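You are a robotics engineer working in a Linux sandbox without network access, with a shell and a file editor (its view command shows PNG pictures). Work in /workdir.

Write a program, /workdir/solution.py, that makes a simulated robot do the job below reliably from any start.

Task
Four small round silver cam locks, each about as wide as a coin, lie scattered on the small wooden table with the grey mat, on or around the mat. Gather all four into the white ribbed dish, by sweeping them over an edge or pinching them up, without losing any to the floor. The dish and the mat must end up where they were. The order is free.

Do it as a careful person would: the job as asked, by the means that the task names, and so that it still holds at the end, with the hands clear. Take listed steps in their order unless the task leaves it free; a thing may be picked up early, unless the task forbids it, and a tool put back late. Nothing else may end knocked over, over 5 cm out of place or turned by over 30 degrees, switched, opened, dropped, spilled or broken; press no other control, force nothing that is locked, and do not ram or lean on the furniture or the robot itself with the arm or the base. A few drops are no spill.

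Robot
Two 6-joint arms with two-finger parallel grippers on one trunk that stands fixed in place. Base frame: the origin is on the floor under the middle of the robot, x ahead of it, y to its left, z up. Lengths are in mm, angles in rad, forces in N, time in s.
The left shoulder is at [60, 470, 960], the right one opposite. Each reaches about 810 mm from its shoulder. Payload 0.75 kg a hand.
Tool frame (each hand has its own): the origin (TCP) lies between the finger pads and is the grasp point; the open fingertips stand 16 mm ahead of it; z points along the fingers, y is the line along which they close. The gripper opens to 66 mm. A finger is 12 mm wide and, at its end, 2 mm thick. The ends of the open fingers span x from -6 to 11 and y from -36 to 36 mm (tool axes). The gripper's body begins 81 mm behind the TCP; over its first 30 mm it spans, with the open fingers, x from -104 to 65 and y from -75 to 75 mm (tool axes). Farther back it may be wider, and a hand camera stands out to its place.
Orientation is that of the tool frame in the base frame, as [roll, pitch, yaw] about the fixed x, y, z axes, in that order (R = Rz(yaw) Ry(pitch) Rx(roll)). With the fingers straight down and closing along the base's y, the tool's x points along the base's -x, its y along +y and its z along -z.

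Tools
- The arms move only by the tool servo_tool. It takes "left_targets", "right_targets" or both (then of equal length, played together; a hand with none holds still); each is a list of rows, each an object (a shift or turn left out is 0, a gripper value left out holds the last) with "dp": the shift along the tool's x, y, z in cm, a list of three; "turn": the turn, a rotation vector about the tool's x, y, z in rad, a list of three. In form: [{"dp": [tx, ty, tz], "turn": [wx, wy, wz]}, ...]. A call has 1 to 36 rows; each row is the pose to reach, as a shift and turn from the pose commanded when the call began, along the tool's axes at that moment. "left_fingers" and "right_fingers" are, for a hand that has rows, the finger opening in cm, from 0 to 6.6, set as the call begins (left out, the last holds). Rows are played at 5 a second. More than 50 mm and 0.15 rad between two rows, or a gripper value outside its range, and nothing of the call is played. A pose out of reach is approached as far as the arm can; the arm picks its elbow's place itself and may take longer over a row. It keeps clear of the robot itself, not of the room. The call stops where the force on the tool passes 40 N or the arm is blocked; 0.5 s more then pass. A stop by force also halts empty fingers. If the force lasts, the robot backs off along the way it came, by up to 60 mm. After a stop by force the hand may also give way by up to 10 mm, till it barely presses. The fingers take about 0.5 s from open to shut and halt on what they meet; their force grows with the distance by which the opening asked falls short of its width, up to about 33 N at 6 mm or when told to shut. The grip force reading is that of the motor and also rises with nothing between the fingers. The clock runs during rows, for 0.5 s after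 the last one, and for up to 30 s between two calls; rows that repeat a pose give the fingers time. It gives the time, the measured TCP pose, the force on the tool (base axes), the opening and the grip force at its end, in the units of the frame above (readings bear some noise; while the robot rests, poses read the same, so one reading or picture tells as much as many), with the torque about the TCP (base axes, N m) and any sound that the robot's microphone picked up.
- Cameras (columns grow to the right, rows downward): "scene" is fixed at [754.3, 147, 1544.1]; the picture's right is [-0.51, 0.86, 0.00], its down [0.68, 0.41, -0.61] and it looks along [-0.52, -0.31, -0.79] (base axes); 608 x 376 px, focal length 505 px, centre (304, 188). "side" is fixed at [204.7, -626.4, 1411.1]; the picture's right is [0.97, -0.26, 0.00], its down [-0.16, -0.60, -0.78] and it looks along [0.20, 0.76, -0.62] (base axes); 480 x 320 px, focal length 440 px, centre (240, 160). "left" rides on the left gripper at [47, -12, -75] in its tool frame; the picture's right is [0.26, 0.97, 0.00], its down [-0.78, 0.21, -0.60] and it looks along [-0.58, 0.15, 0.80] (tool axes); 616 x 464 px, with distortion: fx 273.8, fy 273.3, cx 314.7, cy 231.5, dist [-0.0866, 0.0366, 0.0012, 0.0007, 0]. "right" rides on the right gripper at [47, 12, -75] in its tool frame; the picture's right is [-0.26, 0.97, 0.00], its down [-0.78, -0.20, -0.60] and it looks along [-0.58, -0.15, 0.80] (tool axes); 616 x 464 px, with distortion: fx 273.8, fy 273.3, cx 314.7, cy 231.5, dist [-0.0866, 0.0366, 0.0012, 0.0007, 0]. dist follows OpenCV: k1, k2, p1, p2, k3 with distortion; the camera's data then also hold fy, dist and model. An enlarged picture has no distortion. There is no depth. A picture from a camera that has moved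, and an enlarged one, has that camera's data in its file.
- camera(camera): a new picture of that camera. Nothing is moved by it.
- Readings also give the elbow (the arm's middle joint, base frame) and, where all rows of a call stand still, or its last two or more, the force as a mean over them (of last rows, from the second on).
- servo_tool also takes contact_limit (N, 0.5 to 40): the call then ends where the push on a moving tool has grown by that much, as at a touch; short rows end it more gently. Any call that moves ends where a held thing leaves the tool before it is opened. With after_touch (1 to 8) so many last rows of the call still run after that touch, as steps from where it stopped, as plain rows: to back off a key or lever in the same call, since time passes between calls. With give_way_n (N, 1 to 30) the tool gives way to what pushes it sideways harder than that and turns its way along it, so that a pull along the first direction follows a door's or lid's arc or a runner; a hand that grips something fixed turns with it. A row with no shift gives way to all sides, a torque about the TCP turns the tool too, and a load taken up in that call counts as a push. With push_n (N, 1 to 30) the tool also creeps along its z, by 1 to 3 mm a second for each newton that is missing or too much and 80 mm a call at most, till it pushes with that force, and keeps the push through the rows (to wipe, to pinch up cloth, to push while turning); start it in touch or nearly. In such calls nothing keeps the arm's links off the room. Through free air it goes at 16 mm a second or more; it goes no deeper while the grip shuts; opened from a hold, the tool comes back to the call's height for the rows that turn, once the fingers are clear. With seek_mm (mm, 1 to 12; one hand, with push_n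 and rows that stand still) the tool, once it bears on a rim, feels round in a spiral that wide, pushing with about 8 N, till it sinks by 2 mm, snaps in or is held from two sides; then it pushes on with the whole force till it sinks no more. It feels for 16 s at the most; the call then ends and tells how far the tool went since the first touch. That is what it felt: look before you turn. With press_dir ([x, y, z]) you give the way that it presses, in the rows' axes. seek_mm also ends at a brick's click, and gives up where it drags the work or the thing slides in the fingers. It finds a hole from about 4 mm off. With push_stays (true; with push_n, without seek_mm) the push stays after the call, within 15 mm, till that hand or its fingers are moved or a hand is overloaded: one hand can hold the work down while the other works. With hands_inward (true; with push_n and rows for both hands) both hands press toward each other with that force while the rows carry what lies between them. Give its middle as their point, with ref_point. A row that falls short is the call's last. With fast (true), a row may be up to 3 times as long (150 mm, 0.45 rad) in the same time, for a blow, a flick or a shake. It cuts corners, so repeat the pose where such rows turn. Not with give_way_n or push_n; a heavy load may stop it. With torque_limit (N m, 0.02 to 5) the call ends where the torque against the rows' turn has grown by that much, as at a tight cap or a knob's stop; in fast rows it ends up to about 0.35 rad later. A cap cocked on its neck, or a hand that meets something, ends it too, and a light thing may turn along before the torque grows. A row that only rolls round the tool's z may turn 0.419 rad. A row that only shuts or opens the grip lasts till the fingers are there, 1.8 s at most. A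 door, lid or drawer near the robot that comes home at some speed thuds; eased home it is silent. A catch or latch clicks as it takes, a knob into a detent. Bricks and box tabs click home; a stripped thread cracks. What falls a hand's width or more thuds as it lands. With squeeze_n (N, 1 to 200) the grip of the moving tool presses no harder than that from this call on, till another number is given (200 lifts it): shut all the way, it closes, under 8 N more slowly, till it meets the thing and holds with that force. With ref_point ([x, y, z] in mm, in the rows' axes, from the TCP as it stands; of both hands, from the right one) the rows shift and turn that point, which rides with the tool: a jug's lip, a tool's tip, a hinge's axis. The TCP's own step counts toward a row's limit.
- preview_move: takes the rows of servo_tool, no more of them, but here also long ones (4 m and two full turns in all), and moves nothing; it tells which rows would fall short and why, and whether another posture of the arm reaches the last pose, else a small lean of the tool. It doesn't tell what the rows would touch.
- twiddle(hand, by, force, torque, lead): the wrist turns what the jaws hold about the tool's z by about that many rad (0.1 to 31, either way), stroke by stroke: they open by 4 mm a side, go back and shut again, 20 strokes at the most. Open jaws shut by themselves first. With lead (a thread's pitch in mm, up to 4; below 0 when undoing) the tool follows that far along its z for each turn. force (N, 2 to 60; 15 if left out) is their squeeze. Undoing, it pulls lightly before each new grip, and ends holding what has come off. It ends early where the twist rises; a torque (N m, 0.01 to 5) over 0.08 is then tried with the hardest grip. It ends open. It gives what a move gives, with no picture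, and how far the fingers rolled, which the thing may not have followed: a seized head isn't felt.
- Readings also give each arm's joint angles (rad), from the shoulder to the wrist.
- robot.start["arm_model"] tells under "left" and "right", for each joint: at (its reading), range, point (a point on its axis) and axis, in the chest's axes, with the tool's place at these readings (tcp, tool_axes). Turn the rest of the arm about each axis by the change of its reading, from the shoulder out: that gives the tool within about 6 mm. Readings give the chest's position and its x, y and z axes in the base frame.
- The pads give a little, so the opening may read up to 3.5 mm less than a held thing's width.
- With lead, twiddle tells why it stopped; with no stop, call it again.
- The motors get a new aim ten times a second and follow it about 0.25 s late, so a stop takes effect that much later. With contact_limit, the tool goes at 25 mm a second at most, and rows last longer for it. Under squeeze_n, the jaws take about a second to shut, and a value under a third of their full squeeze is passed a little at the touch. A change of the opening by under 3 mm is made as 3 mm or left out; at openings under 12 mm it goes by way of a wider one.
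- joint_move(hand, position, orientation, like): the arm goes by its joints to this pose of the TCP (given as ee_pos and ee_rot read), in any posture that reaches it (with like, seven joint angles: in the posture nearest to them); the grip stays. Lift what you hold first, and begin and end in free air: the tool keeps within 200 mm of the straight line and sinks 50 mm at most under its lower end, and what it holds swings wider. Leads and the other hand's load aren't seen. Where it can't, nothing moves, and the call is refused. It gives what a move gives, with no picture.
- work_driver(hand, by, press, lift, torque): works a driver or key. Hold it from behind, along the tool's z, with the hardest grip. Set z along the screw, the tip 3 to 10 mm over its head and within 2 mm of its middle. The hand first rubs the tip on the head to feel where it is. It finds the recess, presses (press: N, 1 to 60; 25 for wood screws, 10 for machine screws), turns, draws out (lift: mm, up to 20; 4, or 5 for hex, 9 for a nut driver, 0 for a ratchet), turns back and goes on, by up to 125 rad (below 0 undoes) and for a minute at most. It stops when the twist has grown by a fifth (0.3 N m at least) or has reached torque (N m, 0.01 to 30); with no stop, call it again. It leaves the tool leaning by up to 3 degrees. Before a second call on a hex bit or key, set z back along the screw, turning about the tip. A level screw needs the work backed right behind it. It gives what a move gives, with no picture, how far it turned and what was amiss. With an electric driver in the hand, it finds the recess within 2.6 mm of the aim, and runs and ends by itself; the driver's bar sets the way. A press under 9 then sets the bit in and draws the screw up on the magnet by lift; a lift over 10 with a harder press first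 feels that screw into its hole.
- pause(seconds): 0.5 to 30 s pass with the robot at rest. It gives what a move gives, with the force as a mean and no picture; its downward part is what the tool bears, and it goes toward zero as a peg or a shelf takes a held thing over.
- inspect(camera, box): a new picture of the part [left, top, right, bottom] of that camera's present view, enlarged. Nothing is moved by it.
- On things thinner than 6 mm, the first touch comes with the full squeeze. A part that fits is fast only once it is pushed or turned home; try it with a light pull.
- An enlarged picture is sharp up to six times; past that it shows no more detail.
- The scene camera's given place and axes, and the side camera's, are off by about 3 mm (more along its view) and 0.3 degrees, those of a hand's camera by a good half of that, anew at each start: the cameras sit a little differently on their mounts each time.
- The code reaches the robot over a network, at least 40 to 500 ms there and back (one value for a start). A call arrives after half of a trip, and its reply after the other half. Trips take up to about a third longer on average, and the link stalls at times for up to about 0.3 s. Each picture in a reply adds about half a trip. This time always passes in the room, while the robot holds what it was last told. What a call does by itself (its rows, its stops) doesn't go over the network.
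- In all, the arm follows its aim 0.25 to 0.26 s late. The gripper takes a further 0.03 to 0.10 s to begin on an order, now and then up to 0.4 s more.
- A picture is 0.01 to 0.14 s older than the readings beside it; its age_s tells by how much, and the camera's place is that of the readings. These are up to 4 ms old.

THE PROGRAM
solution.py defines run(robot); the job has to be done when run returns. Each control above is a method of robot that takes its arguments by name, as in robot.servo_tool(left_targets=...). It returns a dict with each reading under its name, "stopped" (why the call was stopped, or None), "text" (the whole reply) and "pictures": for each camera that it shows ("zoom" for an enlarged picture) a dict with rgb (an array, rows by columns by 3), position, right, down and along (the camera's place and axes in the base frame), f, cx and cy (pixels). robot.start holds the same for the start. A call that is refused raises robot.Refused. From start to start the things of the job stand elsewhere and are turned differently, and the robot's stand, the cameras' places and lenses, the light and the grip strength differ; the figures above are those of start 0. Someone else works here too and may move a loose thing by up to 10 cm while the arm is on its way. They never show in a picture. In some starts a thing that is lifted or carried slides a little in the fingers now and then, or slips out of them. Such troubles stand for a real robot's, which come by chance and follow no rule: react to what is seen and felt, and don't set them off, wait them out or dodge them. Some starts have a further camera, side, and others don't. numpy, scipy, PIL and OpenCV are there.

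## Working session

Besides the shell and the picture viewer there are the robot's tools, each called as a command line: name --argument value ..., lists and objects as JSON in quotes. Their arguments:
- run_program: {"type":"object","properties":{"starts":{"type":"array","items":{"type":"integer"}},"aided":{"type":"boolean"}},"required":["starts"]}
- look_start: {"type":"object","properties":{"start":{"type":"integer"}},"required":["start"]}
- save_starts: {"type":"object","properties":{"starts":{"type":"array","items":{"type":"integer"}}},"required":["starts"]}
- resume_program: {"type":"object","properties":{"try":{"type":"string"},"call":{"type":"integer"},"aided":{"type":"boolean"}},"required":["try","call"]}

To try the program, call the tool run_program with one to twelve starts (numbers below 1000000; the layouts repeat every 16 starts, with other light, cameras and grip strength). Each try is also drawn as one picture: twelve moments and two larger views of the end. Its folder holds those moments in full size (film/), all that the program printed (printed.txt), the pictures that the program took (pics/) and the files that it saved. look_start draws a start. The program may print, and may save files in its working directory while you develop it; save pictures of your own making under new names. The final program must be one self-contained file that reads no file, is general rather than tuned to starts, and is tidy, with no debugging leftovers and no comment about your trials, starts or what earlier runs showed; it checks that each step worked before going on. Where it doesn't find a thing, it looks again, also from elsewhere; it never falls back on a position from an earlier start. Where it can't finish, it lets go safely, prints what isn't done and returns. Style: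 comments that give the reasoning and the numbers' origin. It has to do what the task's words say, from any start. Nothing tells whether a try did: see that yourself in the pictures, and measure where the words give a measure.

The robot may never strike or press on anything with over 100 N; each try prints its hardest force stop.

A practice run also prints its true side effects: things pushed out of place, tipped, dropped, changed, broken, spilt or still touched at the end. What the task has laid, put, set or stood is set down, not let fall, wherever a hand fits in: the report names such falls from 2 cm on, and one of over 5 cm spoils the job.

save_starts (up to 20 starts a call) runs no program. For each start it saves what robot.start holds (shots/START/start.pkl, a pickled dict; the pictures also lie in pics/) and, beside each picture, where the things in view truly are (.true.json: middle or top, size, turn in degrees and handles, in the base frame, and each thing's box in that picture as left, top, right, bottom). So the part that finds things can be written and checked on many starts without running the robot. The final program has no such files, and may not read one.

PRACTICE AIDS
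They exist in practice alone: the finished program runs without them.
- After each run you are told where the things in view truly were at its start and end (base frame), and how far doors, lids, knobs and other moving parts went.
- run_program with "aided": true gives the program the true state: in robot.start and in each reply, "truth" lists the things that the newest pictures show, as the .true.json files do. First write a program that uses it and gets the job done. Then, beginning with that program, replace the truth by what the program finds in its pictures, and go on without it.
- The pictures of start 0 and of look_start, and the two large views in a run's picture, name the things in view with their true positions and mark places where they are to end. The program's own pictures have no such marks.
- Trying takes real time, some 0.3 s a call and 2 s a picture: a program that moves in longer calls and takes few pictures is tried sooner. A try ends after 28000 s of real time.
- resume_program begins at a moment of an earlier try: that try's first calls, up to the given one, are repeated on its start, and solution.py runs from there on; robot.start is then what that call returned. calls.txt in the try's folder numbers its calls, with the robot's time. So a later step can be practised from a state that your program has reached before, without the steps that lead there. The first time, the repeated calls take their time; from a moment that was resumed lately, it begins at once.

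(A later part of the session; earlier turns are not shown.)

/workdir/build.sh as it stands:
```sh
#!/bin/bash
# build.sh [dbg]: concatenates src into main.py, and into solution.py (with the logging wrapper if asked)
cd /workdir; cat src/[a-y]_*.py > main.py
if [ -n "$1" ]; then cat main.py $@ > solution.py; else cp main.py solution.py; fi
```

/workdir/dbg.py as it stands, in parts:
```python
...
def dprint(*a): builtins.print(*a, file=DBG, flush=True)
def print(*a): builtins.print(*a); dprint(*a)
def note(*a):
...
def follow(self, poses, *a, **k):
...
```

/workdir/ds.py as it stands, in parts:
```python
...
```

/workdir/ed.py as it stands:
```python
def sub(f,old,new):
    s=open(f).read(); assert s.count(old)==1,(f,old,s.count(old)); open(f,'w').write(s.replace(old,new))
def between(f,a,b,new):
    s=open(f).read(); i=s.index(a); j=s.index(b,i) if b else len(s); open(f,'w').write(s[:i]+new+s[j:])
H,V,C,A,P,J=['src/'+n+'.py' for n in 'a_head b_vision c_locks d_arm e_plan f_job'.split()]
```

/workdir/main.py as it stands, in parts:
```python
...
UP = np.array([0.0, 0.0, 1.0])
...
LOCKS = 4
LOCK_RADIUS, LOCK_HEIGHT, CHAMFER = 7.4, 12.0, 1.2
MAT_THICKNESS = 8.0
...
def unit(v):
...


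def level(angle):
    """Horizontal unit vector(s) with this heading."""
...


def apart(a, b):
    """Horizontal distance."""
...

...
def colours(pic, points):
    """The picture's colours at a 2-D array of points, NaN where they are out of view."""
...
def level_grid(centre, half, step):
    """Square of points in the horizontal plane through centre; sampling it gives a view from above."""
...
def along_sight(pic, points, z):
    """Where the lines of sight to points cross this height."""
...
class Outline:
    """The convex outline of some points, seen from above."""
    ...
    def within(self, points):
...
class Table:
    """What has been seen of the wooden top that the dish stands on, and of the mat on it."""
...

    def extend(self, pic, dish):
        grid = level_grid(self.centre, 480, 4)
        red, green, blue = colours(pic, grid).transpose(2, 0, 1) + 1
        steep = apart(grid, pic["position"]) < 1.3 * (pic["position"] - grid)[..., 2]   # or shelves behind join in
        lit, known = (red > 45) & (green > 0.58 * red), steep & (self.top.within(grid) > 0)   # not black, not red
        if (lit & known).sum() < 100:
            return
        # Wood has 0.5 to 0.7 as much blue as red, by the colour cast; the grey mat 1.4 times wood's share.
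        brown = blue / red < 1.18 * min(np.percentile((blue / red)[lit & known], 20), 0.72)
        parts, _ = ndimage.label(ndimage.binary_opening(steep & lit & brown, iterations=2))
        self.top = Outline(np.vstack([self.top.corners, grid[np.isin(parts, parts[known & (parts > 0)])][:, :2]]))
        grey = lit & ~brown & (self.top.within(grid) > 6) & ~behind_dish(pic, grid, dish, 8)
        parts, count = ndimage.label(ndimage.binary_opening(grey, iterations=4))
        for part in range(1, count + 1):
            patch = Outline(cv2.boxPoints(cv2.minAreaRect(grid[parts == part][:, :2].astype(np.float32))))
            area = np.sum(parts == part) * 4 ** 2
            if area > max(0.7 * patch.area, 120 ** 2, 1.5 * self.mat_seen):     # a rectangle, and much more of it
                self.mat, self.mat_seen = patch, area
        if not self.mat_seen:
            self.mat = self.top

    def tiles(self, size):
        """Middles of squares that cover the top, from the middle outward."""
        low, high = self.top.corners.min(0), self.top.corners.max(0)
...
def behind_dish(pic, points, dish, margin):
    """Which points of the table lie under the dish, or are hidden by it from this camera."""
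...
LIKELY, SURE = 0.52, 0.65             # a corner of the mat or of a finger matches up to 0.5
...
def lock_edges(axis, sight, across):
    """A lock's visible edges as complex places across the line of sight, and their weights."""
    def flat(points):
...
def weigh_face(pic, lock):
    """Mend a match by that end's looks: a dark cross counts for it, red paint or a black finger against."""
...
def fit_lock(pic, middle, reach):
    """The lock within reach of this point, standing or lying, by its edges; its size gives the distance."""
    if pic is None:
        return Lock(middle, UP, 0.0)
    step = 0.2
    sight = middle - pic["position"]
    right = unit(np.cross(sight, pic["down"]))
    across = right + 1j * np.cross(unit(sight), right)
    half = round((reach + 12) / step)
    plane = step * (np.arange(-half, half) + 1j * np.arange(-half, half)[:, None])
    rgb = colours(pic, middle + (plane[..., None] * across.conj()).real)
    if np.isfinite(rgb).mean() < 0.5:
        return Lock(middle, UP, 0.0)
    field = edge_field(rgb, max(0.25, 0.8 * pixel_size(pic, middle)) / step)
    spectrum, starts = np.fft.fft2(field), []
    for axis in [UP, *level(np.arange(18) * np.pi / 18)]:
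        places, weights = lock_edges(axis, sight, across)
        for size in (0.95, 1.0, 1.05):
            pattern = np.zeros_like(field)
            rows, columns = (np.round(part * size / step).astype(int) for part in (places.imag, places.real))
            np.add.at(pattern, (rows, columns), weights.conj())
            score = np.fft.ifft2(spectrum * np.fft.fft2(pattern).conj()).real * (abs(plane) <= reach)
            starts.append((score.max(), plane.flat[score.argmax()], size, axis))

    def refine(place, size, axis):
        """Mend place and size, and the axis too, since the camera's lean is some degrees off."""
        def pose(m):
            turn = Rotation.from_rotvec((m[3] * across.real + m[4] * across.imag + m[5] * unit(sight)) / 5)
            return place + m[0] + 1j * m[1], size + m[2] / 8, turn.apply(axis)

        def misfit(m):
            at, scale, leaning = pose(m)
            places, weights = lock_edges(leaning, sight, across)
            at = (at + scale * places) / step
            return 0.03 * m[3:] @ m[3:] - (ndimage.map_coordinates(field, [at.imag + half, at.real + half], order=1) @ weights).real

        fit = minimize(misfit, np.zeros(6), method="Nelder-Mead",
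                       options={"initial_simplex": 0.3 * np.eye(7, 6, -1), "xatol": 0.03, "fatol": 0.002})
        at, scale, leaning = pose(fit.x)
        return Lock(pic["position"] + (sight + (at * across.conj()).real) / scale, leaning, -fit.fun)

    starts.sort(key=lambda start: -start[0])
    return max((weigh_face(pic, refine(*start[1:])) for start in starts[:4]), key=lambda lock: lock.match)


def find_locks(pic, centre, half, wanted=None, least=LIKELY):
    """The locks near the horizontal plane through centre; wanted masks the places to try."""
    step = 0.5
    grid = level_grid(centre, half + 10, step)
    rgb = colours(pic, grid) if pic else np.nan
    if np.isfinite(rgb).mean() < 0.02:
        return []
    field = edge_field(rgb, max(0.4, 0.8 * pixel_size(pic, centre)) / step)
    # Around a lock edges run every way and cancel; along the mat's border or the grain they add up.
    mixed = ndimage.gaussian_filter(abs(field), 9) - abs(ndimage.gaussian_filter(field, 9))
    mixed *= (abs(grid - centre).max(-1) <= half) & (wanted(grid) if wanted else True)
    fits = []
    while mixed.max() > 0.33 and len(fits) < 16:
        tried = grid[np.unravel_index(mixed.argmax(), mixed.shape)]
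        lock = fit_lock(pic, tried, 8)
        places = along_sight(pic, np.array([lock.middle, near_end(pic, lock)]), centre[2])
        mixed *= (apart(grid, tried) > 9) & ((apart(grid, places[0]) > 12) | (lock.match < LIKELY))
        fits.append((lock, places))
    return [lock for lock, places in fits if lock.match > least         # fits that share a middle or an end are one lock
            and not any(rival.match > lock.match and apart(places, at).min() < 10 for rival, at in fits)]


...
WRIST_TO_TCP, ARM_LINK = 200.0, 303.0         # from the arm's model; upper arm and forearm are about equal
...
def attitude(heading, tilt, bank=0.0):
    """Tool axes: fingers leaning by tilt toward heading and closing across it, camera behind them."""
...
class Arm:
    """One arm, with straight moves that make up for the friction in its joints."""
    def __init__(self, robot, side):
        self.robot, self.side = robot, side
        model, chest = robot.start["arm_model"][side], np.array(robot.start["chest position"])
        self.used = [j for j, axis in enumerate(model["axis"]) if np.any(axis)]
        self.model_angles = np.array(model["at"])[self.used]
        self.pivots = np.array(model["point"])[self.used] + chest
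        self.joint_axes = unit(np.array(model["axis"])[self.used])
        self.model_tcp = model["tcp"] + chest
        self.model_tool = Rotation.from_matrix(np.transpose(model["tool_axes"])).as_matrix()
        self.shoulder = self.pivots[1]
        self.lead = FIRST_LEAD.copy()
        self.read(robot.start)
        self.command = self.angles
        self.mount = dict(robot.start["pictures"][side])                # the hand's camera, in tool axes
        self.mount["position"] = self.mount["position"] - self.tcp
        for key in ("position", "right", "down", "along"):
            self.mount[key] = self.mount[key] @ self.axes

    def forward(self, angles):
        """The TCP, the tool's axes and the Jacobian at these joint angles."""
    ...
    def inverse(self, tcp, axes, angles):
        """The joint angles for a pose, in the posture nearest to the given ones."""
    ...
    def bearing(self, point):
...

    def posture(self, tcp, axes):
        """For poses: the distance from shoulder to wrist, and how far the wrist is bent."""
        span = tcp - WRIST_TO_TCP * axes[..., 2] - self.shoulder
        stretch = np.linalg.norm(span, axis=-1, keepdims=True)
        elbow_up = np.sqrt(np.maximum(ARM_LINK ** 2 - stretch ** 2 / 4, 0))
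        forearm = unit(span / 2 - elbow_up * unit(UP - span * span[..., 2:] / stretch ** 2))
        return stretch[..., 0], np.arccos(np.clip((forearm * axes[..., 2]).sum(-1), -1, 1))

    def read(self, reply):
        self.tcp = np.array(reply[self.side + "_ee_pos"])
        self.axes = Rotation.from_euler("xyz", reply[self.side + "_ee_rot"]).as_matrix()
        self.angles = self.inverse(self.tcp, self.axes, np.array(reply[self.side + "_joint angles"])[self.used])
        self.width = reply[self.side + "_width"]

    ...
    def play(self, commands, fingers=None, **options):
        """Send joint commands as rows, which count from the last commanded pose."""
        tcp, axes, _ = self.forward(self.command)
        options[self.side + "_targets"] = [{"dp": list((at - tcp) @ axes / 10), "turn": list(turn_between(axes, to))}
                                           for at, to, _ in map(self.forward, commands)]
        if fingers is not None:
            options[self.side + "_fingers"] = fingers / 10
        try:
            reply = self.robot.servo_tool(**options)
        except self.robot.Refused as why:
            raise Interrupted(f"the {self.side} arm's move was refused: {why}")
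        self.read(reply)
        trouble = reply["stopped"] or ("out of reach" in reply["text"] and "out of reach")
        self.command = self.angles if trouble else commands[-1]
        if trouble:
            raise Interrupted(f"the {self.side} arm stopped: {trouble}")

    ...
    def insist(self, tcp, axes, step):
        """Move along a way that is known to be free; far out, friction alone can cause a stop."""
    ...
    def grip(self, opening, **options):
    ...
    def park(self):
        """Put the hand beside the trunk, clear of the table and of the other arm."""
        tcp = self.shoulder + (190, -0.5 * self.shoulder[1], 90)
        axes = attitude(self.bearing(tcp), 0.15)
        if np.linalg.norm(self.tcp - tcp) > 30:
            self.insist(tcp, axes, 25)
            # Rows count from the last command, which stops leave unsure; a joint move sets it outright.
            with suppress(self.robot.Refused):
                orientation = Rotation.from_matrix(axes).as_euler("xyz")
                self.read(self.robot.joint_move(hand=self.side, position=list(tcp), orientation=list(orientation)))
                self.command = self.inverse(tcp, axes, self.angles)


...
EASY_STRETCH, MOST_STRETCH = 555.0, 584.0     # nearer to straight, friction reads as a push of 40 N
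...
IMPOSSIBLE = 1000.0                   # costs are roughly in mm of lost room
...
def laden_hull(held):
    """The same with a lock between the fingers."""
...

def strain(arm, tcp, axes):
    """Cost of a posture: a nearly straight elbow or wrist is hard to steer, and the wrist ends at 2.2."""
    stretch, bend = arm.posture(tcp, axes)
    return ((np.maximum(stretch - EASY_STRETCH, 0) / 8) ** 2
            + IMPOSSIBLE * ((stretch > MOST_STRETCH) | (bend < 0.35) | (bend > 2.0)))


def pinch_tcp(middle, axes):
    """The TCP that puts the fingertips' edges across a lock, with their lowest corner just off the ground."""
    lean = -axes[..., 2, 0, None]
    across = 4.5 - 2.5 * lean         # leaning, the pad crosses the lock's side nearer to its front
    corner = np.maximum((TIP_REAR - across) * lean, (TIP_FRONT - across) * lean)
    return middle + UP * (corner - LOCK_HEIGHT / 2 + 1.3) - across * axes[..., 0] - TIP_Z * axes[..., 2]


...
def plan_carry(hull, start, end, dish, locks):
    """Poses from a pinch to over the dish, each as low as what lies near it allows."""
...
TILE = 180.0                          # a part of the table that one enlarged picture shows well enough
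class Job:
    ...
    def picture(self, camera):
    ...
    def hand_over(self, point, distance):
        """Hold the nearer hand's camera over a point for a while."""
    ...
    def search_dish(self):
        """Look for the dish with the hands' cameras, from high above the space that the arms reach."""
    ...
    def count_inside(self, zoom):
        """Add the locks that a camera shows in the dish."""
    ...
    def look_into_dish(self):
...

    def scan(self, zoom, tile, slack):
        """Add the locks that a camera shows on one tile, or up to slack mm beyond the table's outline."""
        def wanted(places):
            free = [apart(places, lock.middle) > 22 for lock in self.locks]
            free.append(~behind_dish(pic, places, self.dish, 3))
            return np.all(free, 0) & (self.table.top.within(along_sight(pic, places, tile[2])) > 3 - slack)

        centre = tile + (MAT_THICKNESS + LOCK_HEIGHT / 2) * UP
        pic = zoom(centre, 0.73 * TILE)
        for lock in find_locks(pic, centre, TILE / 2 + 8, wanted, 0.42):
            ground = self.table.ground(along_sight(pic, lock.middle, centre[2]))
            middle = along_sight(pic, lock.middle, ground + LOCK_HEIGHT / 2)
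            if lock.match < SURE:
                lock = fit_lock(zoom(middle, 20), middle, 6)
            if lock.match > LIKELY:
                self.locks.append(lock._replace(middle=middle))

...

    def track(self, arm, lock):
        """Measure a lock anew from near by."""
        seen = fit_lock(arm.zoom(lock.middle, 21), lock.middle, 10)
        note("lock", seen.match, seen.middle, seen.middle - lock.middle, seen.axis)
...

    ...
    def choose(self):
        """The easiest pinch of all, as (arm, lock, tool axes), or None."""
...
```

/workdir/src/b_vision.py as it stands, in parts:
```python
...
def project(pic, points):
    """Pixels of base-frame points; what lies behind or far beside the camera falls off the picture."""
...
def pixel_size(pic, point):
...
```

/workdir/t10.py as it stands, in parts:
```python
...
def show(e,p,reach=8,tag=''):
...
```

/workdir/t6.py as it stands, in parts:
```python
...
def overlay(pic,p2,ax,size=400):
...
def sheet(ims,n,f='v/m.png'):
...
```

```bash
cd /workdir && python rs.py runs/012_start{200,209,204} | cut -c1-170; grep -n -m1 -B14 -A6 "out of reach" runs/012_start202/dbg.txt | cut -c1-330
```

```text
== runs/012_start200
    chosen left [637.2 108.1 793.9] 40.00 m [-3.4 -2.7  0.1] m [ 0.2  0.4 -0.1] rim 0.69 tilt 45.00 drop 13.59
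    chosen left [547.3 108.3 793.9] 34.00 weak 0.07  ! the lock is no longer in its place
    chosen left [597.5 168.1 793.9] 34.00 m [-0.1 -2.3  0.9] rim 0.68 tilt 45.00 drop 19.80
    chosen left [622.8 155.9 793.9] 37.00 m [ 0.2 -3.4  0.9] rim 0.66 tilt 45.00 drop 17.02
    chosen left [507.1 168.9 793.9] 28.00 m [ 0.  -2.3  1. ] rim 0.60 tilt 40.00 drop 22.33
    chosen right [ 499.4 -197.7  785.9] 52.00  ! the lock is not where it was seen
    chosen right [ 499.3 -197.7  785.9] 40.00  ! the lock is not where it was seen
    chosen right [ 499.4 -197.7  785.9] 40.00  ! the lock is not where it was seen
    chosen right [ 498.4 -197.5  785.9] 40.00  ! the lock is not where it was seen
  ! All four cam locks are in the dish.
== runs/012_start209
    chosen right [505.1 -39.  784.8] 19.00  ! the lock is not where it was seen
    chosen right [464.8  21.2 784.8] 22.00 m [ 0.5 -1.1  0.8] rim 0.64 tilt 20.00 drop -0.11
    chosen right [569.9 -13.3 784.8] 37.00 m [2.6 0.6 0.7] m [ 0.4 -1.8  1.8] rim 0.60 tilt 10.00 drop 1.78
    chosen right [554.7  20.7 784.8] 40.00 m [ 1.3 -1.  -0.3] rim 0.71 tilt 5.00 drop 0.79
    chosen right [595.4 -38.9 784.8] 40.00 m [-0.4 -0.1 -0.4] rim 0.72 tilt 10.00 drop 7.73
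    chosen right [371.4  79.5 776.8] 28.00  ! the lock is not where it was seen
    chosen right [371.7 187.7 776.8] 52.00  ! the lock is not where it was seen
    chosen right [372.1  80.5 776.8] 34.00 weak 0.64 weak 0.18  ! the lock is no longer in its place
    chosen right [373.3  31.8 776.8] 13.00 weak 0.53  ! the lock is no longer in its place
    chosen right [372.  187.9 776.8] 49.00  ! the lock is not where it was seen
    chosen left [431.  209.2 776.8] 46.00  ! the lock is not where it was seen
    chosen right [370.3  91.8 776.8] 28.00  ! the lock is not where it was seen
    chosen left [431.  209.2 776.8] 40.00  ! the lock is not where it was seen
    chosen left [430.9 209.5 776.8] 40.00  ! the lock is not where it was seen
    chosen left [431.  209.2 776.8] 40.00  ! the lock is not where it was seen
    chosen right [373.7  31.  776.8] 16.00 weak 0.68 weak 0.30  ! the lock is no longer in its place
  ! All four cam locks are in the dish.
== runs/012_start204
    chosen right [491.8  21.7 790.6] 28.00 m [ 1.2 -1.2 -0.3] rim 0.68 tilt 20.00 drop -0.21
    chosen right [451.5  82.8 790.6] 34.00 m [ 0.5 -1.4 -0.1] rim 0.53 tilt 5.00 drop 0.33
    chosen right [541.4  83.3 790.6] 49.00 m [ 1.4 -0.4  1.8] rim 0.69 tilt 30.00 drop 2.93
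    chosen right [581.5  23.3 790.6] 46.00 m [-0.1 -1.9 -0.3] rim 0.67 tilt 15.00 drop 3.69
    chosen left [692.2 265.2 782.6] 40.00  ! the lock is not where it was seen
    chosen left [691.5 266.1 782.6] 46.00  ! the lock is not where it was seen
  ! All four cam locks are in the dish.
109-   # dish 0.97 [ 516.7 -144.5  826.2]
110-   # inside 0.92 [(([ -2., -14., -30.]), (1.0)), (([-13.,  10., -30.]), (0.68)), (([ 15.,   6., -30.]), (0.72))]
111-[137] t251.5 r to [ 492. -144.  930.] miss rtz [-1.5  0.2  0.3] rot 0.5 q4 1.19 F [-20.   1.  -3.] w 65.9 lead [ -1  -5 -12  -1   1   3]
112-   # inside 1.00 [(([-14.,  11., -29.]), (1.02)), (([ 14.,   5., -30.]), (1.02)), (([ -3., -13., -30.]), (0.99))]
113-[139] t258.8 r to [ 250. -235. 1050.] miss rtz [-0.2 -0.3  9.9] rot 1.5 q4 1.90 F [12. -1.  3.] w 65.9 lead [ -2 -31   5   2   2   1]
114-   # locks [(([385., 209., 789.]), (0.53))]
115-   # chosen left [385.3 208.9 788.5] 40.00
116-[161] t276.3 l to [352. 208. 876.] miss rtz [ 1.3 -2.8  2.2] rot 0.5 q4 2.23 F [-11.   5.   3.] w 31.8 lead [ -2  -1 -10 -11   5   8]
117-   # lock 0.55 [356.5 220.1 796.5] [-28.8  11.1   8. ] [-0.3  0.9  0. ]
118-[163] t281.4 l to [345. 252. 876.] miss rtz [-0.8  0.5 -0.2] rot 0.5 q4 2.42 F [-10.  -6.   2.] w 31.8 lead [    0    -1   -15 -3152  1041  3151]
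119-[164] t283.7 l to [354. 228. 836.] miss rtz [ 1.3  3.9 -0.2] rot 1.0 q4 2.38 F [-11.  -0.   6.] w 31.8 lead [  5  -3 -12  -4   8   7]
120-   # lock 0.24 [358.9 218.  789.5] [ 2.4 -2.1 -7.1] [-0.9  0.3 -0. ]
121-the lock is no longer in its place
122-[167] t288.2 l to [358. 230. 878.] miss rtz [ 0.1 -2.4  5.9] rot 1.4 q4 2.35 F [  1.  -2. -10.] w 31.8 lead [ -2 -32 -12   2  -7  -1]
123:TEXT ['left hand out of reach, approached as far as the arm can: row 8 (row 8: joint 4 at its end (1 is at the shoulder); short by 26.0 mm and 0.087 rad)'] None
124-[168] t290.5 l to [ 250.  235. 1050.] miss rtz [ 16.2  22.1 -36.9] rot 10.1 q4 2.08 F [  2.   1. -10.] w 31.8 lead [0 0 0 0 0 0]
125-the left arm stopped: out of reach
126-TEXT ['left hand out of reach, approached as far as the arm can: row 2 (row 2: joint 4 at its end (1 is at the shoulder); short by 24.0 mm and 0.087 rad)'] None
127-[169] t291.6 l to [ 250.  235. 1050.] miss rtz [ 17.8  23.8 -33.5] rot 10.8 q4 2.07 F [ 2. -1. -9.] w 31.8 lead [0 0 0 0 0 0]
128-the left arm stopped: out of reach
129-TEXT ['left hand out of reach, approached as far as the arm can: row 2 (row 2: joint 4 at its end (1 is at the shoulder); short by 23.0 mm and 0.105 rad)'] None
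```

```bash
cd /workdir && cat > t26.py <<'EOF'
from t15 import *
from t6 import overlay
S=pickle.load(open('shots/0/start.pkl','rb')); print(S['arm_model']['left']['range'])
ims=[]
for n in (200,202,204,209):
    L=pickle.load(open('runs/012_start%d/log.pkl'%n,'rb')); done=[]
    for i,(nm,a,r) in enumerate(L):
        if nm=='note' and a[0]=='locks':
            T=[np.array(o['centre']) for o in [e[2] for e in L[:i] if e[0]=='camera' and e[1]['camera']=='scene'][-1]['truth'] if o['name']=='cam lock']
            for p,m in a[1]:
                if min(apart(p,t) for t in T)>20 and all(apart(p,q)>15 for q in done):
                    done.append(p); best=None
                    for e in L[max(i-25,0):i]:
                        if e[0]=='inspect':
                            pic=e[2]['pictures']['zoom']; u=project(pic,p)
                            if (u>10).all() and (u<np.array(pic['rgb'].shape[1::-1])-10).all():
                                f=fit_lock(pic,p,6)
                                if best is None or f.match>best[0].match: best=(f,pic,e[1]['camera'])
                    if best: print(n,p,m,'%.2f'%best[0].match,best[2],best[0].axis,'px %.2f'%pixel_size(best[1],p)); ims.append(overlay(best[1],best[0].middle,best[0].axis,300))
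sheet(ims,6)
A=[]
for d in sorted(glob.glob('runs/01[12]_*')):
    if '202' in d: continue
    L=pickle.load(open(d+'/log.pkl','rb'))
    Q=np.array([r[s+'_joint angles'] for nm,a,r in L if nm=='servo_tool' for s in ('left','right')]); print(d[5:],'q5 %.2f..%.2f'%(Q[:,4].min(),Q[:,4].max()),'q6 %.2f..%.2f'%(Q[:,5].min(),Q[:,5].max()),'q7 %.2f..%.2f'%(Q[:,6].min(),Q[:,6].max()))
EOF
python t26.py
```

```text
[[-3.05433, 3.05433], [-1.81514, 1.22173], [0.0, 0.0], [0.03491, 3.10669], [-3.05433, 3.05433], [-1.8326, 2.19911], [-3.05433, 3.05433]]
200 [ 499. -198.  786.] 0.79 0.75 scene [0. 0. 1.] px 0.55
202 [365.  43. 789.] 0.53 0.53 scene [-0.3  0.9 -0. ] px 0.29
202 [385. 209. 789.] 0.53 0.53 scene [-0.  1.  0.] px 0.27
204 [692. 265. 783.] 0.7 0.74 scene [ 1. -0.  0.] px 0.50
209 [371. 188. 777.] 0.54 0.57 scene [-0.  1. -0.] px 0.51
209 [371.  80. 777.] 0.58 0.54 scene [-0.3  1.  -0.1] px 0.61
209 [431. 209. 777.] 0.79 0.86 scene [0. 0. 1.] px 0.25
209 [373.  32. 777.] 0.6 0.43 scene [-0.2  1.  -0.1] px 0.63
011_start0 q5 -0.22..0.26 q6 0.58..1.79 q7 -0.02..0.86
011_start10 q5 -0.49..0.24 q6 0.41..1.57 q7 -2.57..0.87
011_start11 q5 -0.44..0.21 q6 0.55..1.71 q7 -2.57..0.87
011_start12 q5 -0.86..0.50 q6 0.34..1.65 q7 -2.58..1.09
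011_start13 q5 -0.95..0.20 q6 0.35..1.58 q7 -0.59..1.31
011_start14 q5 -0.26..0.23 q6 0.59..1.82 q7 -0.17..0.86
011_start15 q5 -0.53..0.53 q6 0.39..1.69 q7 -0.52..0.93
011_start2 q5 -0.51..0.40 q6 0.53..1.58 q7 -0.81..0.90
011_start4 q5 -0.61..0.22 q6 0.58..1.81 q7 -2.57..1.01
011_start6 q5 -0.41..0.22 q6 0.50..1.67 q7 -0.54..0.88
011_start7 q5 -0.66..0.42 q6 0.36..1.66 q7 -2.58..1.05
011_start9 q5 -0.52..0.01 q6 0.53..1.80 q7 -0.42..0.93
012_start200 q5 -0.89..0.89 q6 -0.27..1.71 q7 -2.57..2.01
012_start201 q5 -0.26..0.26 q6 0.52..1.51 q7 -0.41..0.69
012_start203 q5 -0.45..0.24 q6 0.53..1.72 q7 -0.84..1.04
012_start204 q5 -0.63..0.87 q6 0.41..1.75 q7 -1.41..1.04
012_start205 q5 -0.73..0.59 q6 0.36..1.51 q7 -0.76..1.11
012_start206 q5 -0.52..0.24 q6 0.58..1.67 q7 -2.57..1.08
012_start207 q5 -0.51..0.51 q6 0.39..1.79 q7 -2.58..1.06
012_start208 q5 -0.25..0.33 q6 0.58..1.57 q7 -0.51..0.42
012_start209 q5 -0.97..0.99 q6 -0.20..1.63 q7 -2.57..2.15
012_start210 q5 -0.27..0.26 q6 0.33..1.54 q7 -2.57..0.64
012_start211 q5 -0.62..0.43 q6 0.41..1.65 q7 -0.57..0.91
```

View /workdir/v/m.png

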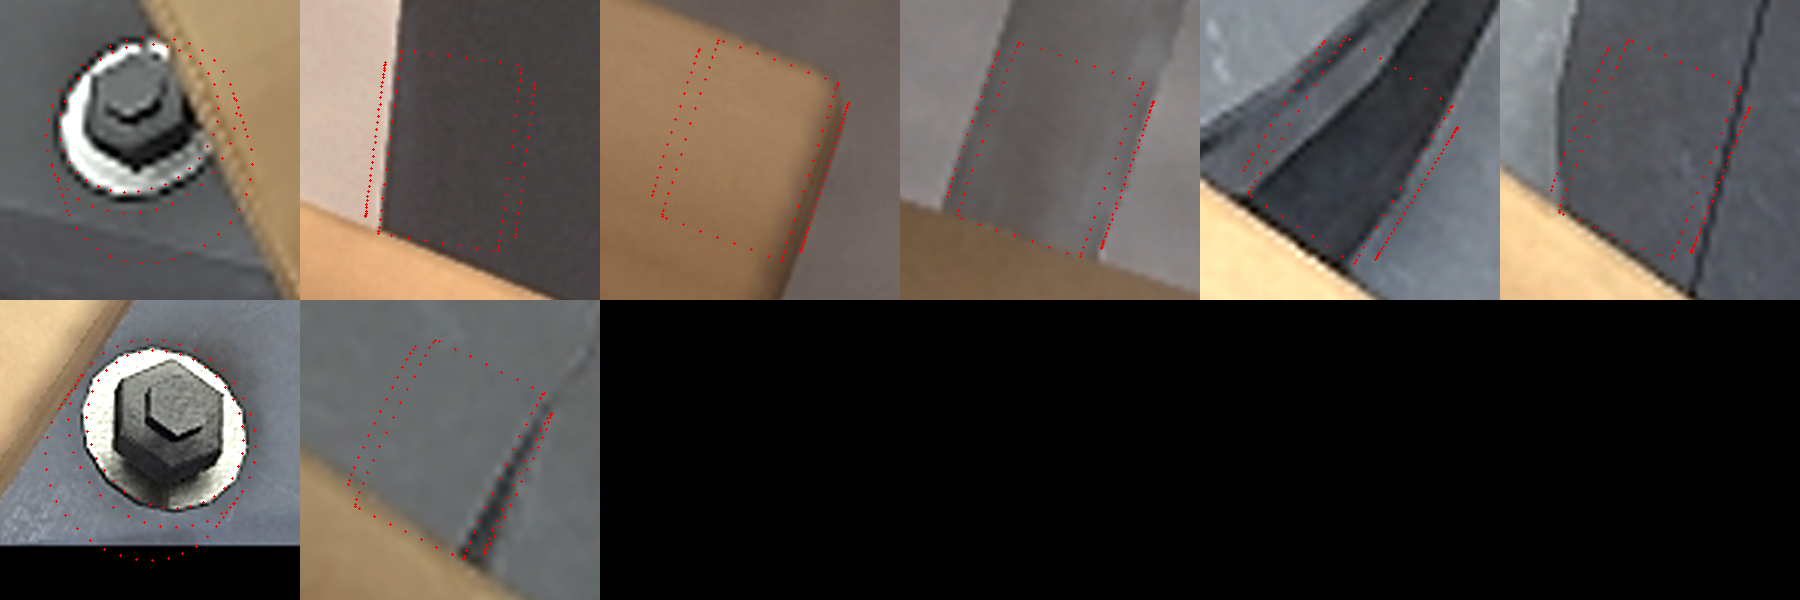

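```bash
cd /workdir && python rs.py runs/012_start202 | head -6 | cut -c1-150; cat > t27.py <<'EOF'
from t15 import *
L=pickle.load(open('runs/012_start202/log.pkl','rb'))
I=[i for i,e in enumerate(L) if e[0]=='note' and e[1][0]=='inside']
ims=[]
for i in I:
    if len(L[i][1][2])>=3: ims.append(cv2.resize(L[i-1][2]['pictures']['zoom']['rgb'],(616,464))); print(L[i-1][1]['camera'],L[i][1][2])
print([(o['centre'],o['tilt']) for o in L[I[-1]-1][2]['truth'] if o['name']=='cam lock'])
sheet(ims[:3],3)
EOF
python t27.py | cut -c1-250
```

```text
== runs/012_start202
    chosen right [496.6 -23.3 796.5] 19.00 m [ 0.1  1.3 -1.1] rim 0.54 tilt 20.00 drop -0.09
    chosen right [457.   36.2 796.5] 25.00 m [ 1.   0.5 -1.2] rim 0.71 tilt 0.00 drop 0.00
    chosen right [547.   36.6 796.5] 43.00 m [-0.4 -0.1 -0.4] rim 0.61 tilt 10.00 drop 1.98
    chosen right [586.9 -23.  796.5] 40.00 m [-0.1  0.3 -0.1] rim 0.58 tilt 25.00 drop 6.97
    chosen right [365.7  42.2 788.5] 16.00 weak 0.66 weak 0.34  ! the lock is no longer in its place
scene [(array([ -2., -14., -30.]), np.float64(1.0)), (array([ 15.,   6., -30.]), np.float64(0.71)), (array([-13.,  10., -30.]), np.float64(0.8))]
scene [(array([ -2., -14., -30.]), np.float64(0.99)), (array([-13.,  10., -30.]), np.float64(0.66)), (array([ 15.,   6., -30.]), np.float64(0.74))]
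right [(array([-14.,  11., -29.]), np.float64(1.01)), (array([ 14.,   5., -30.]), np.float64(1.02)), (array([ -3., -13., -30.]), np.float64(0.95))]
scene [(array([ -2., -14., -30.]), np.float64(1.0)), (array([-13.,  10., -30.]), np.float64(0.68)), (array([ 15.,   6., -30.]), np.float64(0.72))]
right [(array([-14.,  11., -29.]), np.float64(1.02)), (array([ 14.,   5., -30.]), np.float64(1.02)), (array([ -3., -13., -30.]), np.float64(0.99))]
scene [(array([ -2., -14., -30.]), np.float64(1.0)), (array([ 15.,   6., -30.]), np.float64(0.72)), (array([-13.,  10., -30.]), np.float64(0.67))]
right [(array([-14.,  11., -29.]), np.float64(1.01)), (array([ 14.,   5., -30.]), np.float64(1.02)), (array([ -3., -13., -30.]), np.float64(0.99))]
scene [(array([ -2., -14., -30.]), np.float64(1.0)), (array([-13.,  10., -30.]), np.float64(0.68)), (array([ 15.,   6., -30.]), np.float64(0.71))]
right [(array([-14.,  11., -29.]), np.float64(1.01)), (array([ 14.,   5., -30.]), np.float64(1.03)), (array([ -3., -13., -30.]), np.float64(0.97))]
[([506.0, -116.0, 797.0], 38), ([510.0, -154.0, 794.0], 0), ([527.0, -135.0, 794.0], 0), ([499.0, -131.0, 794.0], 0)]
```

View /workdir/v/m.png

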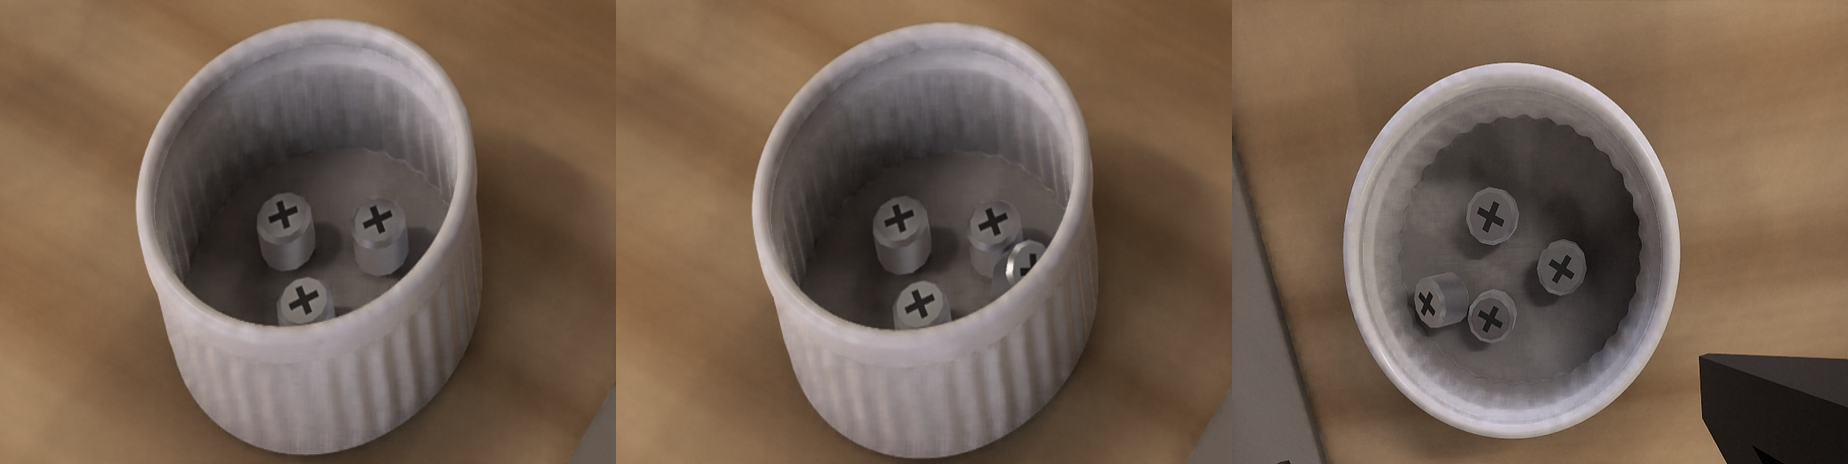

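```bash
cd /workdir && cp main.py main_old.py && python - <<'EOF'
from ed import *
sub(C,'''"""The lock within reach of this point, standing or lying, by its edges; its size gives the distance."""''',
      '''"""The lock within reach of this point, by its edges; its size gives the distance."""''')
sub(C,'''    spectrum, starts = np.fft.fft2(field), []
    for axis in [UP, *level(np.arange(18) * np.pi / 18)]:
        places, weights = lock_edges(axis, sight, across)
        for size in (0.95, 1.0, 1.05):
            pattern = np.zeros_like(field)
            rows, columns = (np.round(part * size / step).astype(int) for part in (places.imag, places.real))
            np.add.at(pattern, (rows, columns), weights.conj())
            score = np.fft.ifft2(spectrum * np.fft.fft2(pattern).conj()).real * (abs(plane) <= reach)
            starts.append((score.max(), plane.flat[score.argmax()], size, axis))

''','''    spectrum = np.fft.fft2(field)

    def slide(size, axis):
        """The best place for the edges of a lock in one pose."""
        places, weights = lock_edges(axis, sight, across)
        rows, columns = (np.round(part * size / step).astype(int) for part in (places.imag, places.real))
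        pattern = np.zeros_like(field)
        np.add.at(pattern, (rows, columns), weights.conj())
        score = np.fft.ifft2(spectrum * np.fft.fft2(pattern).conj()).real * (abs(plane) <= reach)
        return score.max(), plane.flat[score.argmax()], size, axis

''')
between(C,'    starts.sort(key','def find_locks','''    def best(axes):
        starts = sorted((slide(size, axis) for axis in axes for size in (0.95, 1, 1.05)), key=lambda start: -start[0])
        return max((weigh_face(pic, refine(*start[1:])) for start in starts[:4]), key=lambda lock: lock.match)

    lock = best([UP, *level(np.arange(18) * np.pi / 18)])               # standing or lying
    if 0.3 < lock.match < SURE:
        leaning = best(unit(UP + level(np.arange(16) * np.pi / 8)))     # on a wall, or on the mat's edge
        return leaning if leaning.match > SURE else lock
    return lock


''')
between(V,'    def extend(self, pic, dish):','        grey = lit','''    def extend(self, pic, dish):
        """Add what a picture shows; returns the top's outline in that picture, or None."""
        grid = level_grid(self.centre, 480, 4)
        red, green, blue = colours(pic, grid).transpose(2, 0, 1) + 1
        steep = apart(grid, pic["position"]) < 1.3 * (pic["position"] - grid)[..., 2]   # or shelves behind join in
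        lit, known = (red > 45) & (green > 0.58 * red), steep & (self.top.within(grid) > 0)   # not black, not red
        if (lit & known).sum() < 100:
            return None
        # Wood has 0.5 to 0.7 as much blue as red, by the colour cast; the grey mat 1.4 times wood's share.
        brown = blue / red < 1.18 * min(np.percentile((blue / red)[lit & known], 20), 0.72)
        parts, _ = ndimage.label(ndimage.binary_opening(steep & lit & brown, iterations=2))
        wood = grid[np.isin(parts, parts[known & (parts > 0)])][:, :2]
        if len(wood) < 100:
            return None
        self.top = Outline(np.vstack([self.top.corners, wood]))
''')
sub(V,'''            self.mat = self.top

''','''            self.mat = self.top
        return Outline(wood)

''')
between(A,'    def posture','    def read','''    def posture(self, tcp, axes):
        """For poses: the distance from shoulder to wrist, the wrist's bend, and its share that is downward."""
        span = tcp - WRIST_TO_TCP * axes[..., 2] - self.shoulder
        stretch = np.linalg.norm(span, axis=-1, keepdims=True)
        elbow_up = np.sqrt(np.maximum(ARM_LINK ** 2 - stretch ** 2 / 4, 0))
        forearm = unit(span / 2 - elbow_up * unit(UP - span * span[..., 2:] / stretch ** 2))
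        below = unit(np.cross(np.cross(UP, span), forearm))
        return stretch[..., 0], np.arccos(np.clip((forearm * axes[..., 2]).sum(-1), -1, 1)), (below * axes[..., 2]).sum(-1)

''')
sub(A,'''        self.command = self.angles if trouble else commands[-1]
''','''        self.command = self.angles if trouble else self.inverse(*self.forward(commands[-1])[:2], self.angles)
''')
between(A,'        if np.linalg.norm(self.tcp - tcp) > 30:',None,'''        if np.linalg.norm(self.tcp - tcp) < 30:
            return
        with suppress(Interrupted):
            self.insist(tcp, axes, 25)
        # A joint move sets the command outright, which stops leave unsure, and unwinds a twisted wrist.
        like = np.zeros(7)
        like[self.used] = self.inverse(tcp, axes, self.first_angles)
        with suppress(self.robot.Refused):
            self.read(self.robot.joint_move(hand=self.side, position=list(tcp), like=list(like),
                                            orientation=list(Rotation.from_matrix(axes).as_euler("xyz"))))
            self.command = self.inverse(tcp, axes, self.angles)
''')
sub(A,'        self.command = self.angles\n','        self.command = self.first_angles = self.angles\n')
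between(P,'def strain','def pinch_tcp','''def strain(arm, tcp, axes):
    """Cost of a posture. A nearly straight elbow is hard to steer; the wrist flips if straight, and ends at 2.2."""
    stretch, bend, downward = arm.posture(tcp, axes)
    return ((np.maximum(stretch - EASY_STRETCH, 0) / 8) ** 2
            + IMPOSSIBLE * ((stretch > MOST_STRETCH) | (bend < 0.35) | (downward < 0.2) | (bend > 2.0)))


''')
between(J,'    def scan(','    def track','''    def scan(self, zoom, tile, top):
        """Add the locks that a camera shows on one tile; top is the table's outline in that camera's view."""
        def wanted(places):
            free = [apart(places, lock.middle) > 22 for lock in self.locks]
            free.append(~behind_dish(pic, places, self.dish, 3))
            return np.all(free, 0) & (top.within(along_sight(pic, places, tile[2])) > 8)

        centre = tile + (MAT_THICKNESS + LOCK_HEIGHT / 2) * UP
        pic = zoom(centre, 0.73 * TILE) if top and top.within(tile) > -0.7 * TILE else None
        for lock in find_locks(pic, centre, TILE / 2 + 8, wanted, 0.42):
            ground = self.table.ground(along_sight(pic, lock.middle, centre[2]))
            middle = along_sight(pic, lock.middle, ground + LOCK_HEIGHT / 2)
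            if lock.match < SURE:
                lock = fit_lock(zoom(middle, 20), middle, 6)
            if lock.match > LIKELY and top.within(along_sight(pic, middle, tile[2])) > 8:   # not a bolt in the floor
                self.locks.append(lock._replace(middle=middle))

    def survey(self):
        """Find the dish, the locks in it and those on the table; False if there is no dish."""
        views = [self.picture(name) for name in self.fixed]
        zooms = [partial(enlarge, self.robot, name, view) for name, view in zip(self.fixed, views)]
        if not (any(map(self.locate_dish, views)) or self.search_dish()):
            return False
        self.table = self.table or Table(self.dish)
        tops = [self.table.extend(view, self.dish) for view in views]
        self.locks, self.inside = [], []
        self.count_inside(zooms[0])
        if len(self.inside) < len(self.released):       # the wall hides a strip of the floor
            self.look_into_dish()
        for zoom, top in zip(zooms, tops):
            for tile in self.table.tiles(TILE):
                found = sum(lock.match > SURE for lock in self.locks)
                if found + len(self.inside) < LOCKS or (not found and zoom is zooms[0]):    # the table must show clear
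                    self.scan(zoom, tile, top)
        self.locks.sort(key=lambda lock: -lock.match)   # a doubtful one counts only for one that is missing
        self.locks = [lock for rank, lock in enumerate(self.locks, len(self.inside)) if lock.match > SURE or rank < LOCKS]
        note("locks", [(lock.middle.round(), round(lock.match, 2)) for lock in self.locks])
        return True

    def search_table(self):
        """Go over the table with the hands' cameras, for a lock that the fixed cameras don't show."""
        if len(self.released) <= len(self.inside) < LOCKS:
            self.look_into_dish()
        done = []
        while len(self.inside) < LOCKS and not self.choose():
            tiles = [tile for tile in self.table.tiles(TILE) if all(apart(tile, other) > TILE / 3 for other in done)]
            if not tiles:
                return None
            done.append(tiles[0])
            with self.hand_over(tiles[0], 330) as arm:
                self.scan(arm.zoom, tiles[0], self.table.extend(self.picture(arm.side), self.dish))
            note("searched", tiles[0], [(lock.middle.round(), round(lock.match, 2)) for lock in self.locks])
        return self.choose()

''')
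EOF
./build.sh dbg.py; cat > t28.py <<'EOF'
from t15 import *
class Rb:
    start=pickle.load(open('shots/0/start.pkl','rb'))
a=Arm(Rb,'right')
for p,t in (((500,-20,800),.3),((500,-20,800),.9),((400,-300,800),.9),((620,20,800),.85)):
    p=np.array(p,float); ax=attitude(a.bearing(p),t); print(a.posture(p,ax),a.inverse(p,ax,a.angles).round(2).tolist())
L=pickle.load(open('runs/012_start202/log.pkl','rb'))
I=[i for i,e in enumerate(L) if e[0]=='note' and e[1][0]=='inside' and len(e[1][2])>=3]
for i in I[1:3]:
    pic=L[i-1][2]['pictures']['zoom']; j=Job(Rb); j.dish=np.array([516.7,-144.5,826.2]); import main; main.note=print; t=time.time(); j.count_inside(lambda *a:pic); print(time.time()-t)
EOF
python t28.py
```

```text
(array(571.), np.float64(0.9838889061489583), np.float64(0.8326572933956816)) [0.8, 0.98, 0.88, 0.0, 0.98, -0.0]
(array(474.), np.float64(0.07725501629815928), np.float64(-0.07717819189174763)) [0.8, 0.79, 1.54, -0.0, -0.08, 0.0]
(array(226.2), np.float64(0.67595033477484), np.float64(-0.6256389673969748)) [0.46, 0.37, 2.57, -3.14, 0.7, 3.14]
(array(594.4), np.float64(0.4779431253967478), np.float64(0.4599537626661704)) [0.72, 1.23, 0.58, 0.0, 0.48, -0.0]
inside 0.9191919191919192 [(array([ -2., -14., -30.]), np.float64(0.99)), (array([-13.,  10., -30.]), np.float64(0.67)), (array([ 15.,   6., -30.]), np.float64(0.74))]
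1.5015242099761963
inside 1.0 [(array([-14.,  11., -29.]), np.float64(1.01)), (array([ 14.,   5., -30.]), np.float64(1.02)), (array([ -3., -13., -30.]), np.float64(0.95)), (array([ -6.,  26., -29.]), np.float64(0.76))]
0.9664990901947021
```

```bash
cd /workdir && python ds.py runs/012_* >/dev/null && rm runs/011_*/log.pkl && cat > t29.py <<'EOF'
from t15 import *
import main
class Rb:
    start=pickle.load(open('shots/0/start.pkl','rb'))
main.note=lambda *a:0
part=int(sys.argv[1]); st=dict(n=0,miss=0,false=0,hn=0,hfalse=0,hmiss=0)
for f in sorted(glob.glob('ds/01[12]*.pkl'))[part::2]:
    for e in pickle.load(open(f,'rb')):
        if not e['note']: continue
        pic=e['pic']
        if e['note'][0]=='inside' and e['dish'] is not None:
            j=Job(Rb); j.dish=e['dish']*[1,1,0]+[0,0,824]; j.count_inside(lambda *a:pic)
            T=[t-j.dish for t,_ in e['locks'] if apart(t,j.dish)<40]
            fp=[p for p in j.inside if all(apart(p,t)>8 for t in T)]; st['n']+=len(T); st['miss']+=len(T)-len(j.inside)+len(fp); st['false']+=len(fp)
            if fp or (e['cam']!='scene' and len(j.inside)<len(T)): print('inside',e['run'],e['i'],e['cam'],'false',fp,len(j.inside),len(T))
        if e['note'][0]=='lock' and e['cam'] in ('left','right') and pic['position'][2]>905 and e['note'][1]>.7:
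            p=e['note'][2]; S=find_locks(pic,p,35); st['hn']+=1
            fp=[(l.middle-p,round(l.match,2),l.axis) for l in S if all(apart(l.middle,t)>22 for t,_ in e['locks'])]
            st['hmiss']+=not any(apart(l.middle,p)<4 for l in S)
            if fp: st['hfalse']+=1; print('hover',e['run'],e['i'],fp)
print(st)
EOF
(python t29.py 0 > v/a.txt 2>&1 &  python t29.py 1 > v/b.txt 2>&1; wait); cat v/a.txt v/b.txt | cut -c1-200
```

```text
{'n': 191, 'miss': 30, 'false': 0, 'hn': 39, 'hfalse': 0, 'hmiss': 2}
inside 011_start12 153 scene false [array([  4.5,  -5.3, -30. ])] 3 3
hover 012_start209 275 [(array([ 0.4,  0.3, -0.6]), np.float64(0.72), array([1., 0., 0.]))]
{'n': 159, 'miss': 13, 'false': 1, 'hn': 35, 'hfalse': 1, 'hmiss': 1}
```

```bash
cd /workdir && cat > exp_slip.py <<'EOF'

# ---- practice experiment: no side camera, and the first carries are let go on the way
DROPS = 3
_carry = Job.carry
def carry(self, arm, held, tcp, axes):
    global DROPS
    if DROPS and apart(tcp, self.dish) < 45:
        DROPS -= 1
        poses = plan_carry(laden_hull(held), (arm.tcp, arm.axes), (tcp, axes), self.dish, [l.middle for l in self.locks])
        rng = np.random.default_rng(int(abs(arm.tcp[0]) * 1000))
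        far = [k for k, p in enumerate(poses) if apart(p[0], self.dish) > 42]
        k = int(rng.uniform(0.45, 1) * len(far)) + 1
        arm.follow(poses[:k]); dprint("   # DROP at", np.round(arm.tcp - self.dish)); print("drop")
        arm.grip(22); arm.grip(0)
    _carry(self, arm, held, tcp, axes)
Job.carry = carry
_init = Job.__init__
def init(self, robot):
    _init(self, robot); self.fixed = ["scene"]
Job.__init__ = init
EOF
./build.sh dbg.py exp_slip.py; cat > rs.py <<'EOF'
# run summary: rs.py dirs
import sys,re
for d in sys.argv[1:]:
    print('==',d); truth=''
    for l in open(d+'/dbg.txt').read().split('\n'):
        if l.startswith('      truth'): truth=l[12:]; continue
        if l.startswith('[') or l.startswith('LEADS') or not l or l=='drop': continue
        if l.startswith('   # '):
            w=l.split()
            if w[1]=='chosen': print('   ',re.sub(r'\.\d+','',' '.join(w[2:])),end=''); shown=False
            elif w[1]=='miss': print(' m',re.sub(r' +',' ',l[10:].strip()),end='')
            elif w[1]=='rim': print(' rim',w[2],'tilt',w[-1][:-3],end='')
            elif w[1]=='release': print(' drop',w[-1])
            elif w[1] in('DROP','aside'): print(' ',l[5:],end='')
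            elif w[1]=='searched': print('    S',re.sub(r'[ ()]+',' ',l[14:]))
            elif w[1]=='lock':
                if float(w[2])<0.7: print(' weak',w[2],end='')
                if not shown and abs(float(re.findall(r'-?[\d.]+',l)[-1]))<.8: print(' LYING',end=''); shown=True
            continue
        print('  !',l[:150])
EOF
```

```text
(no output)
```

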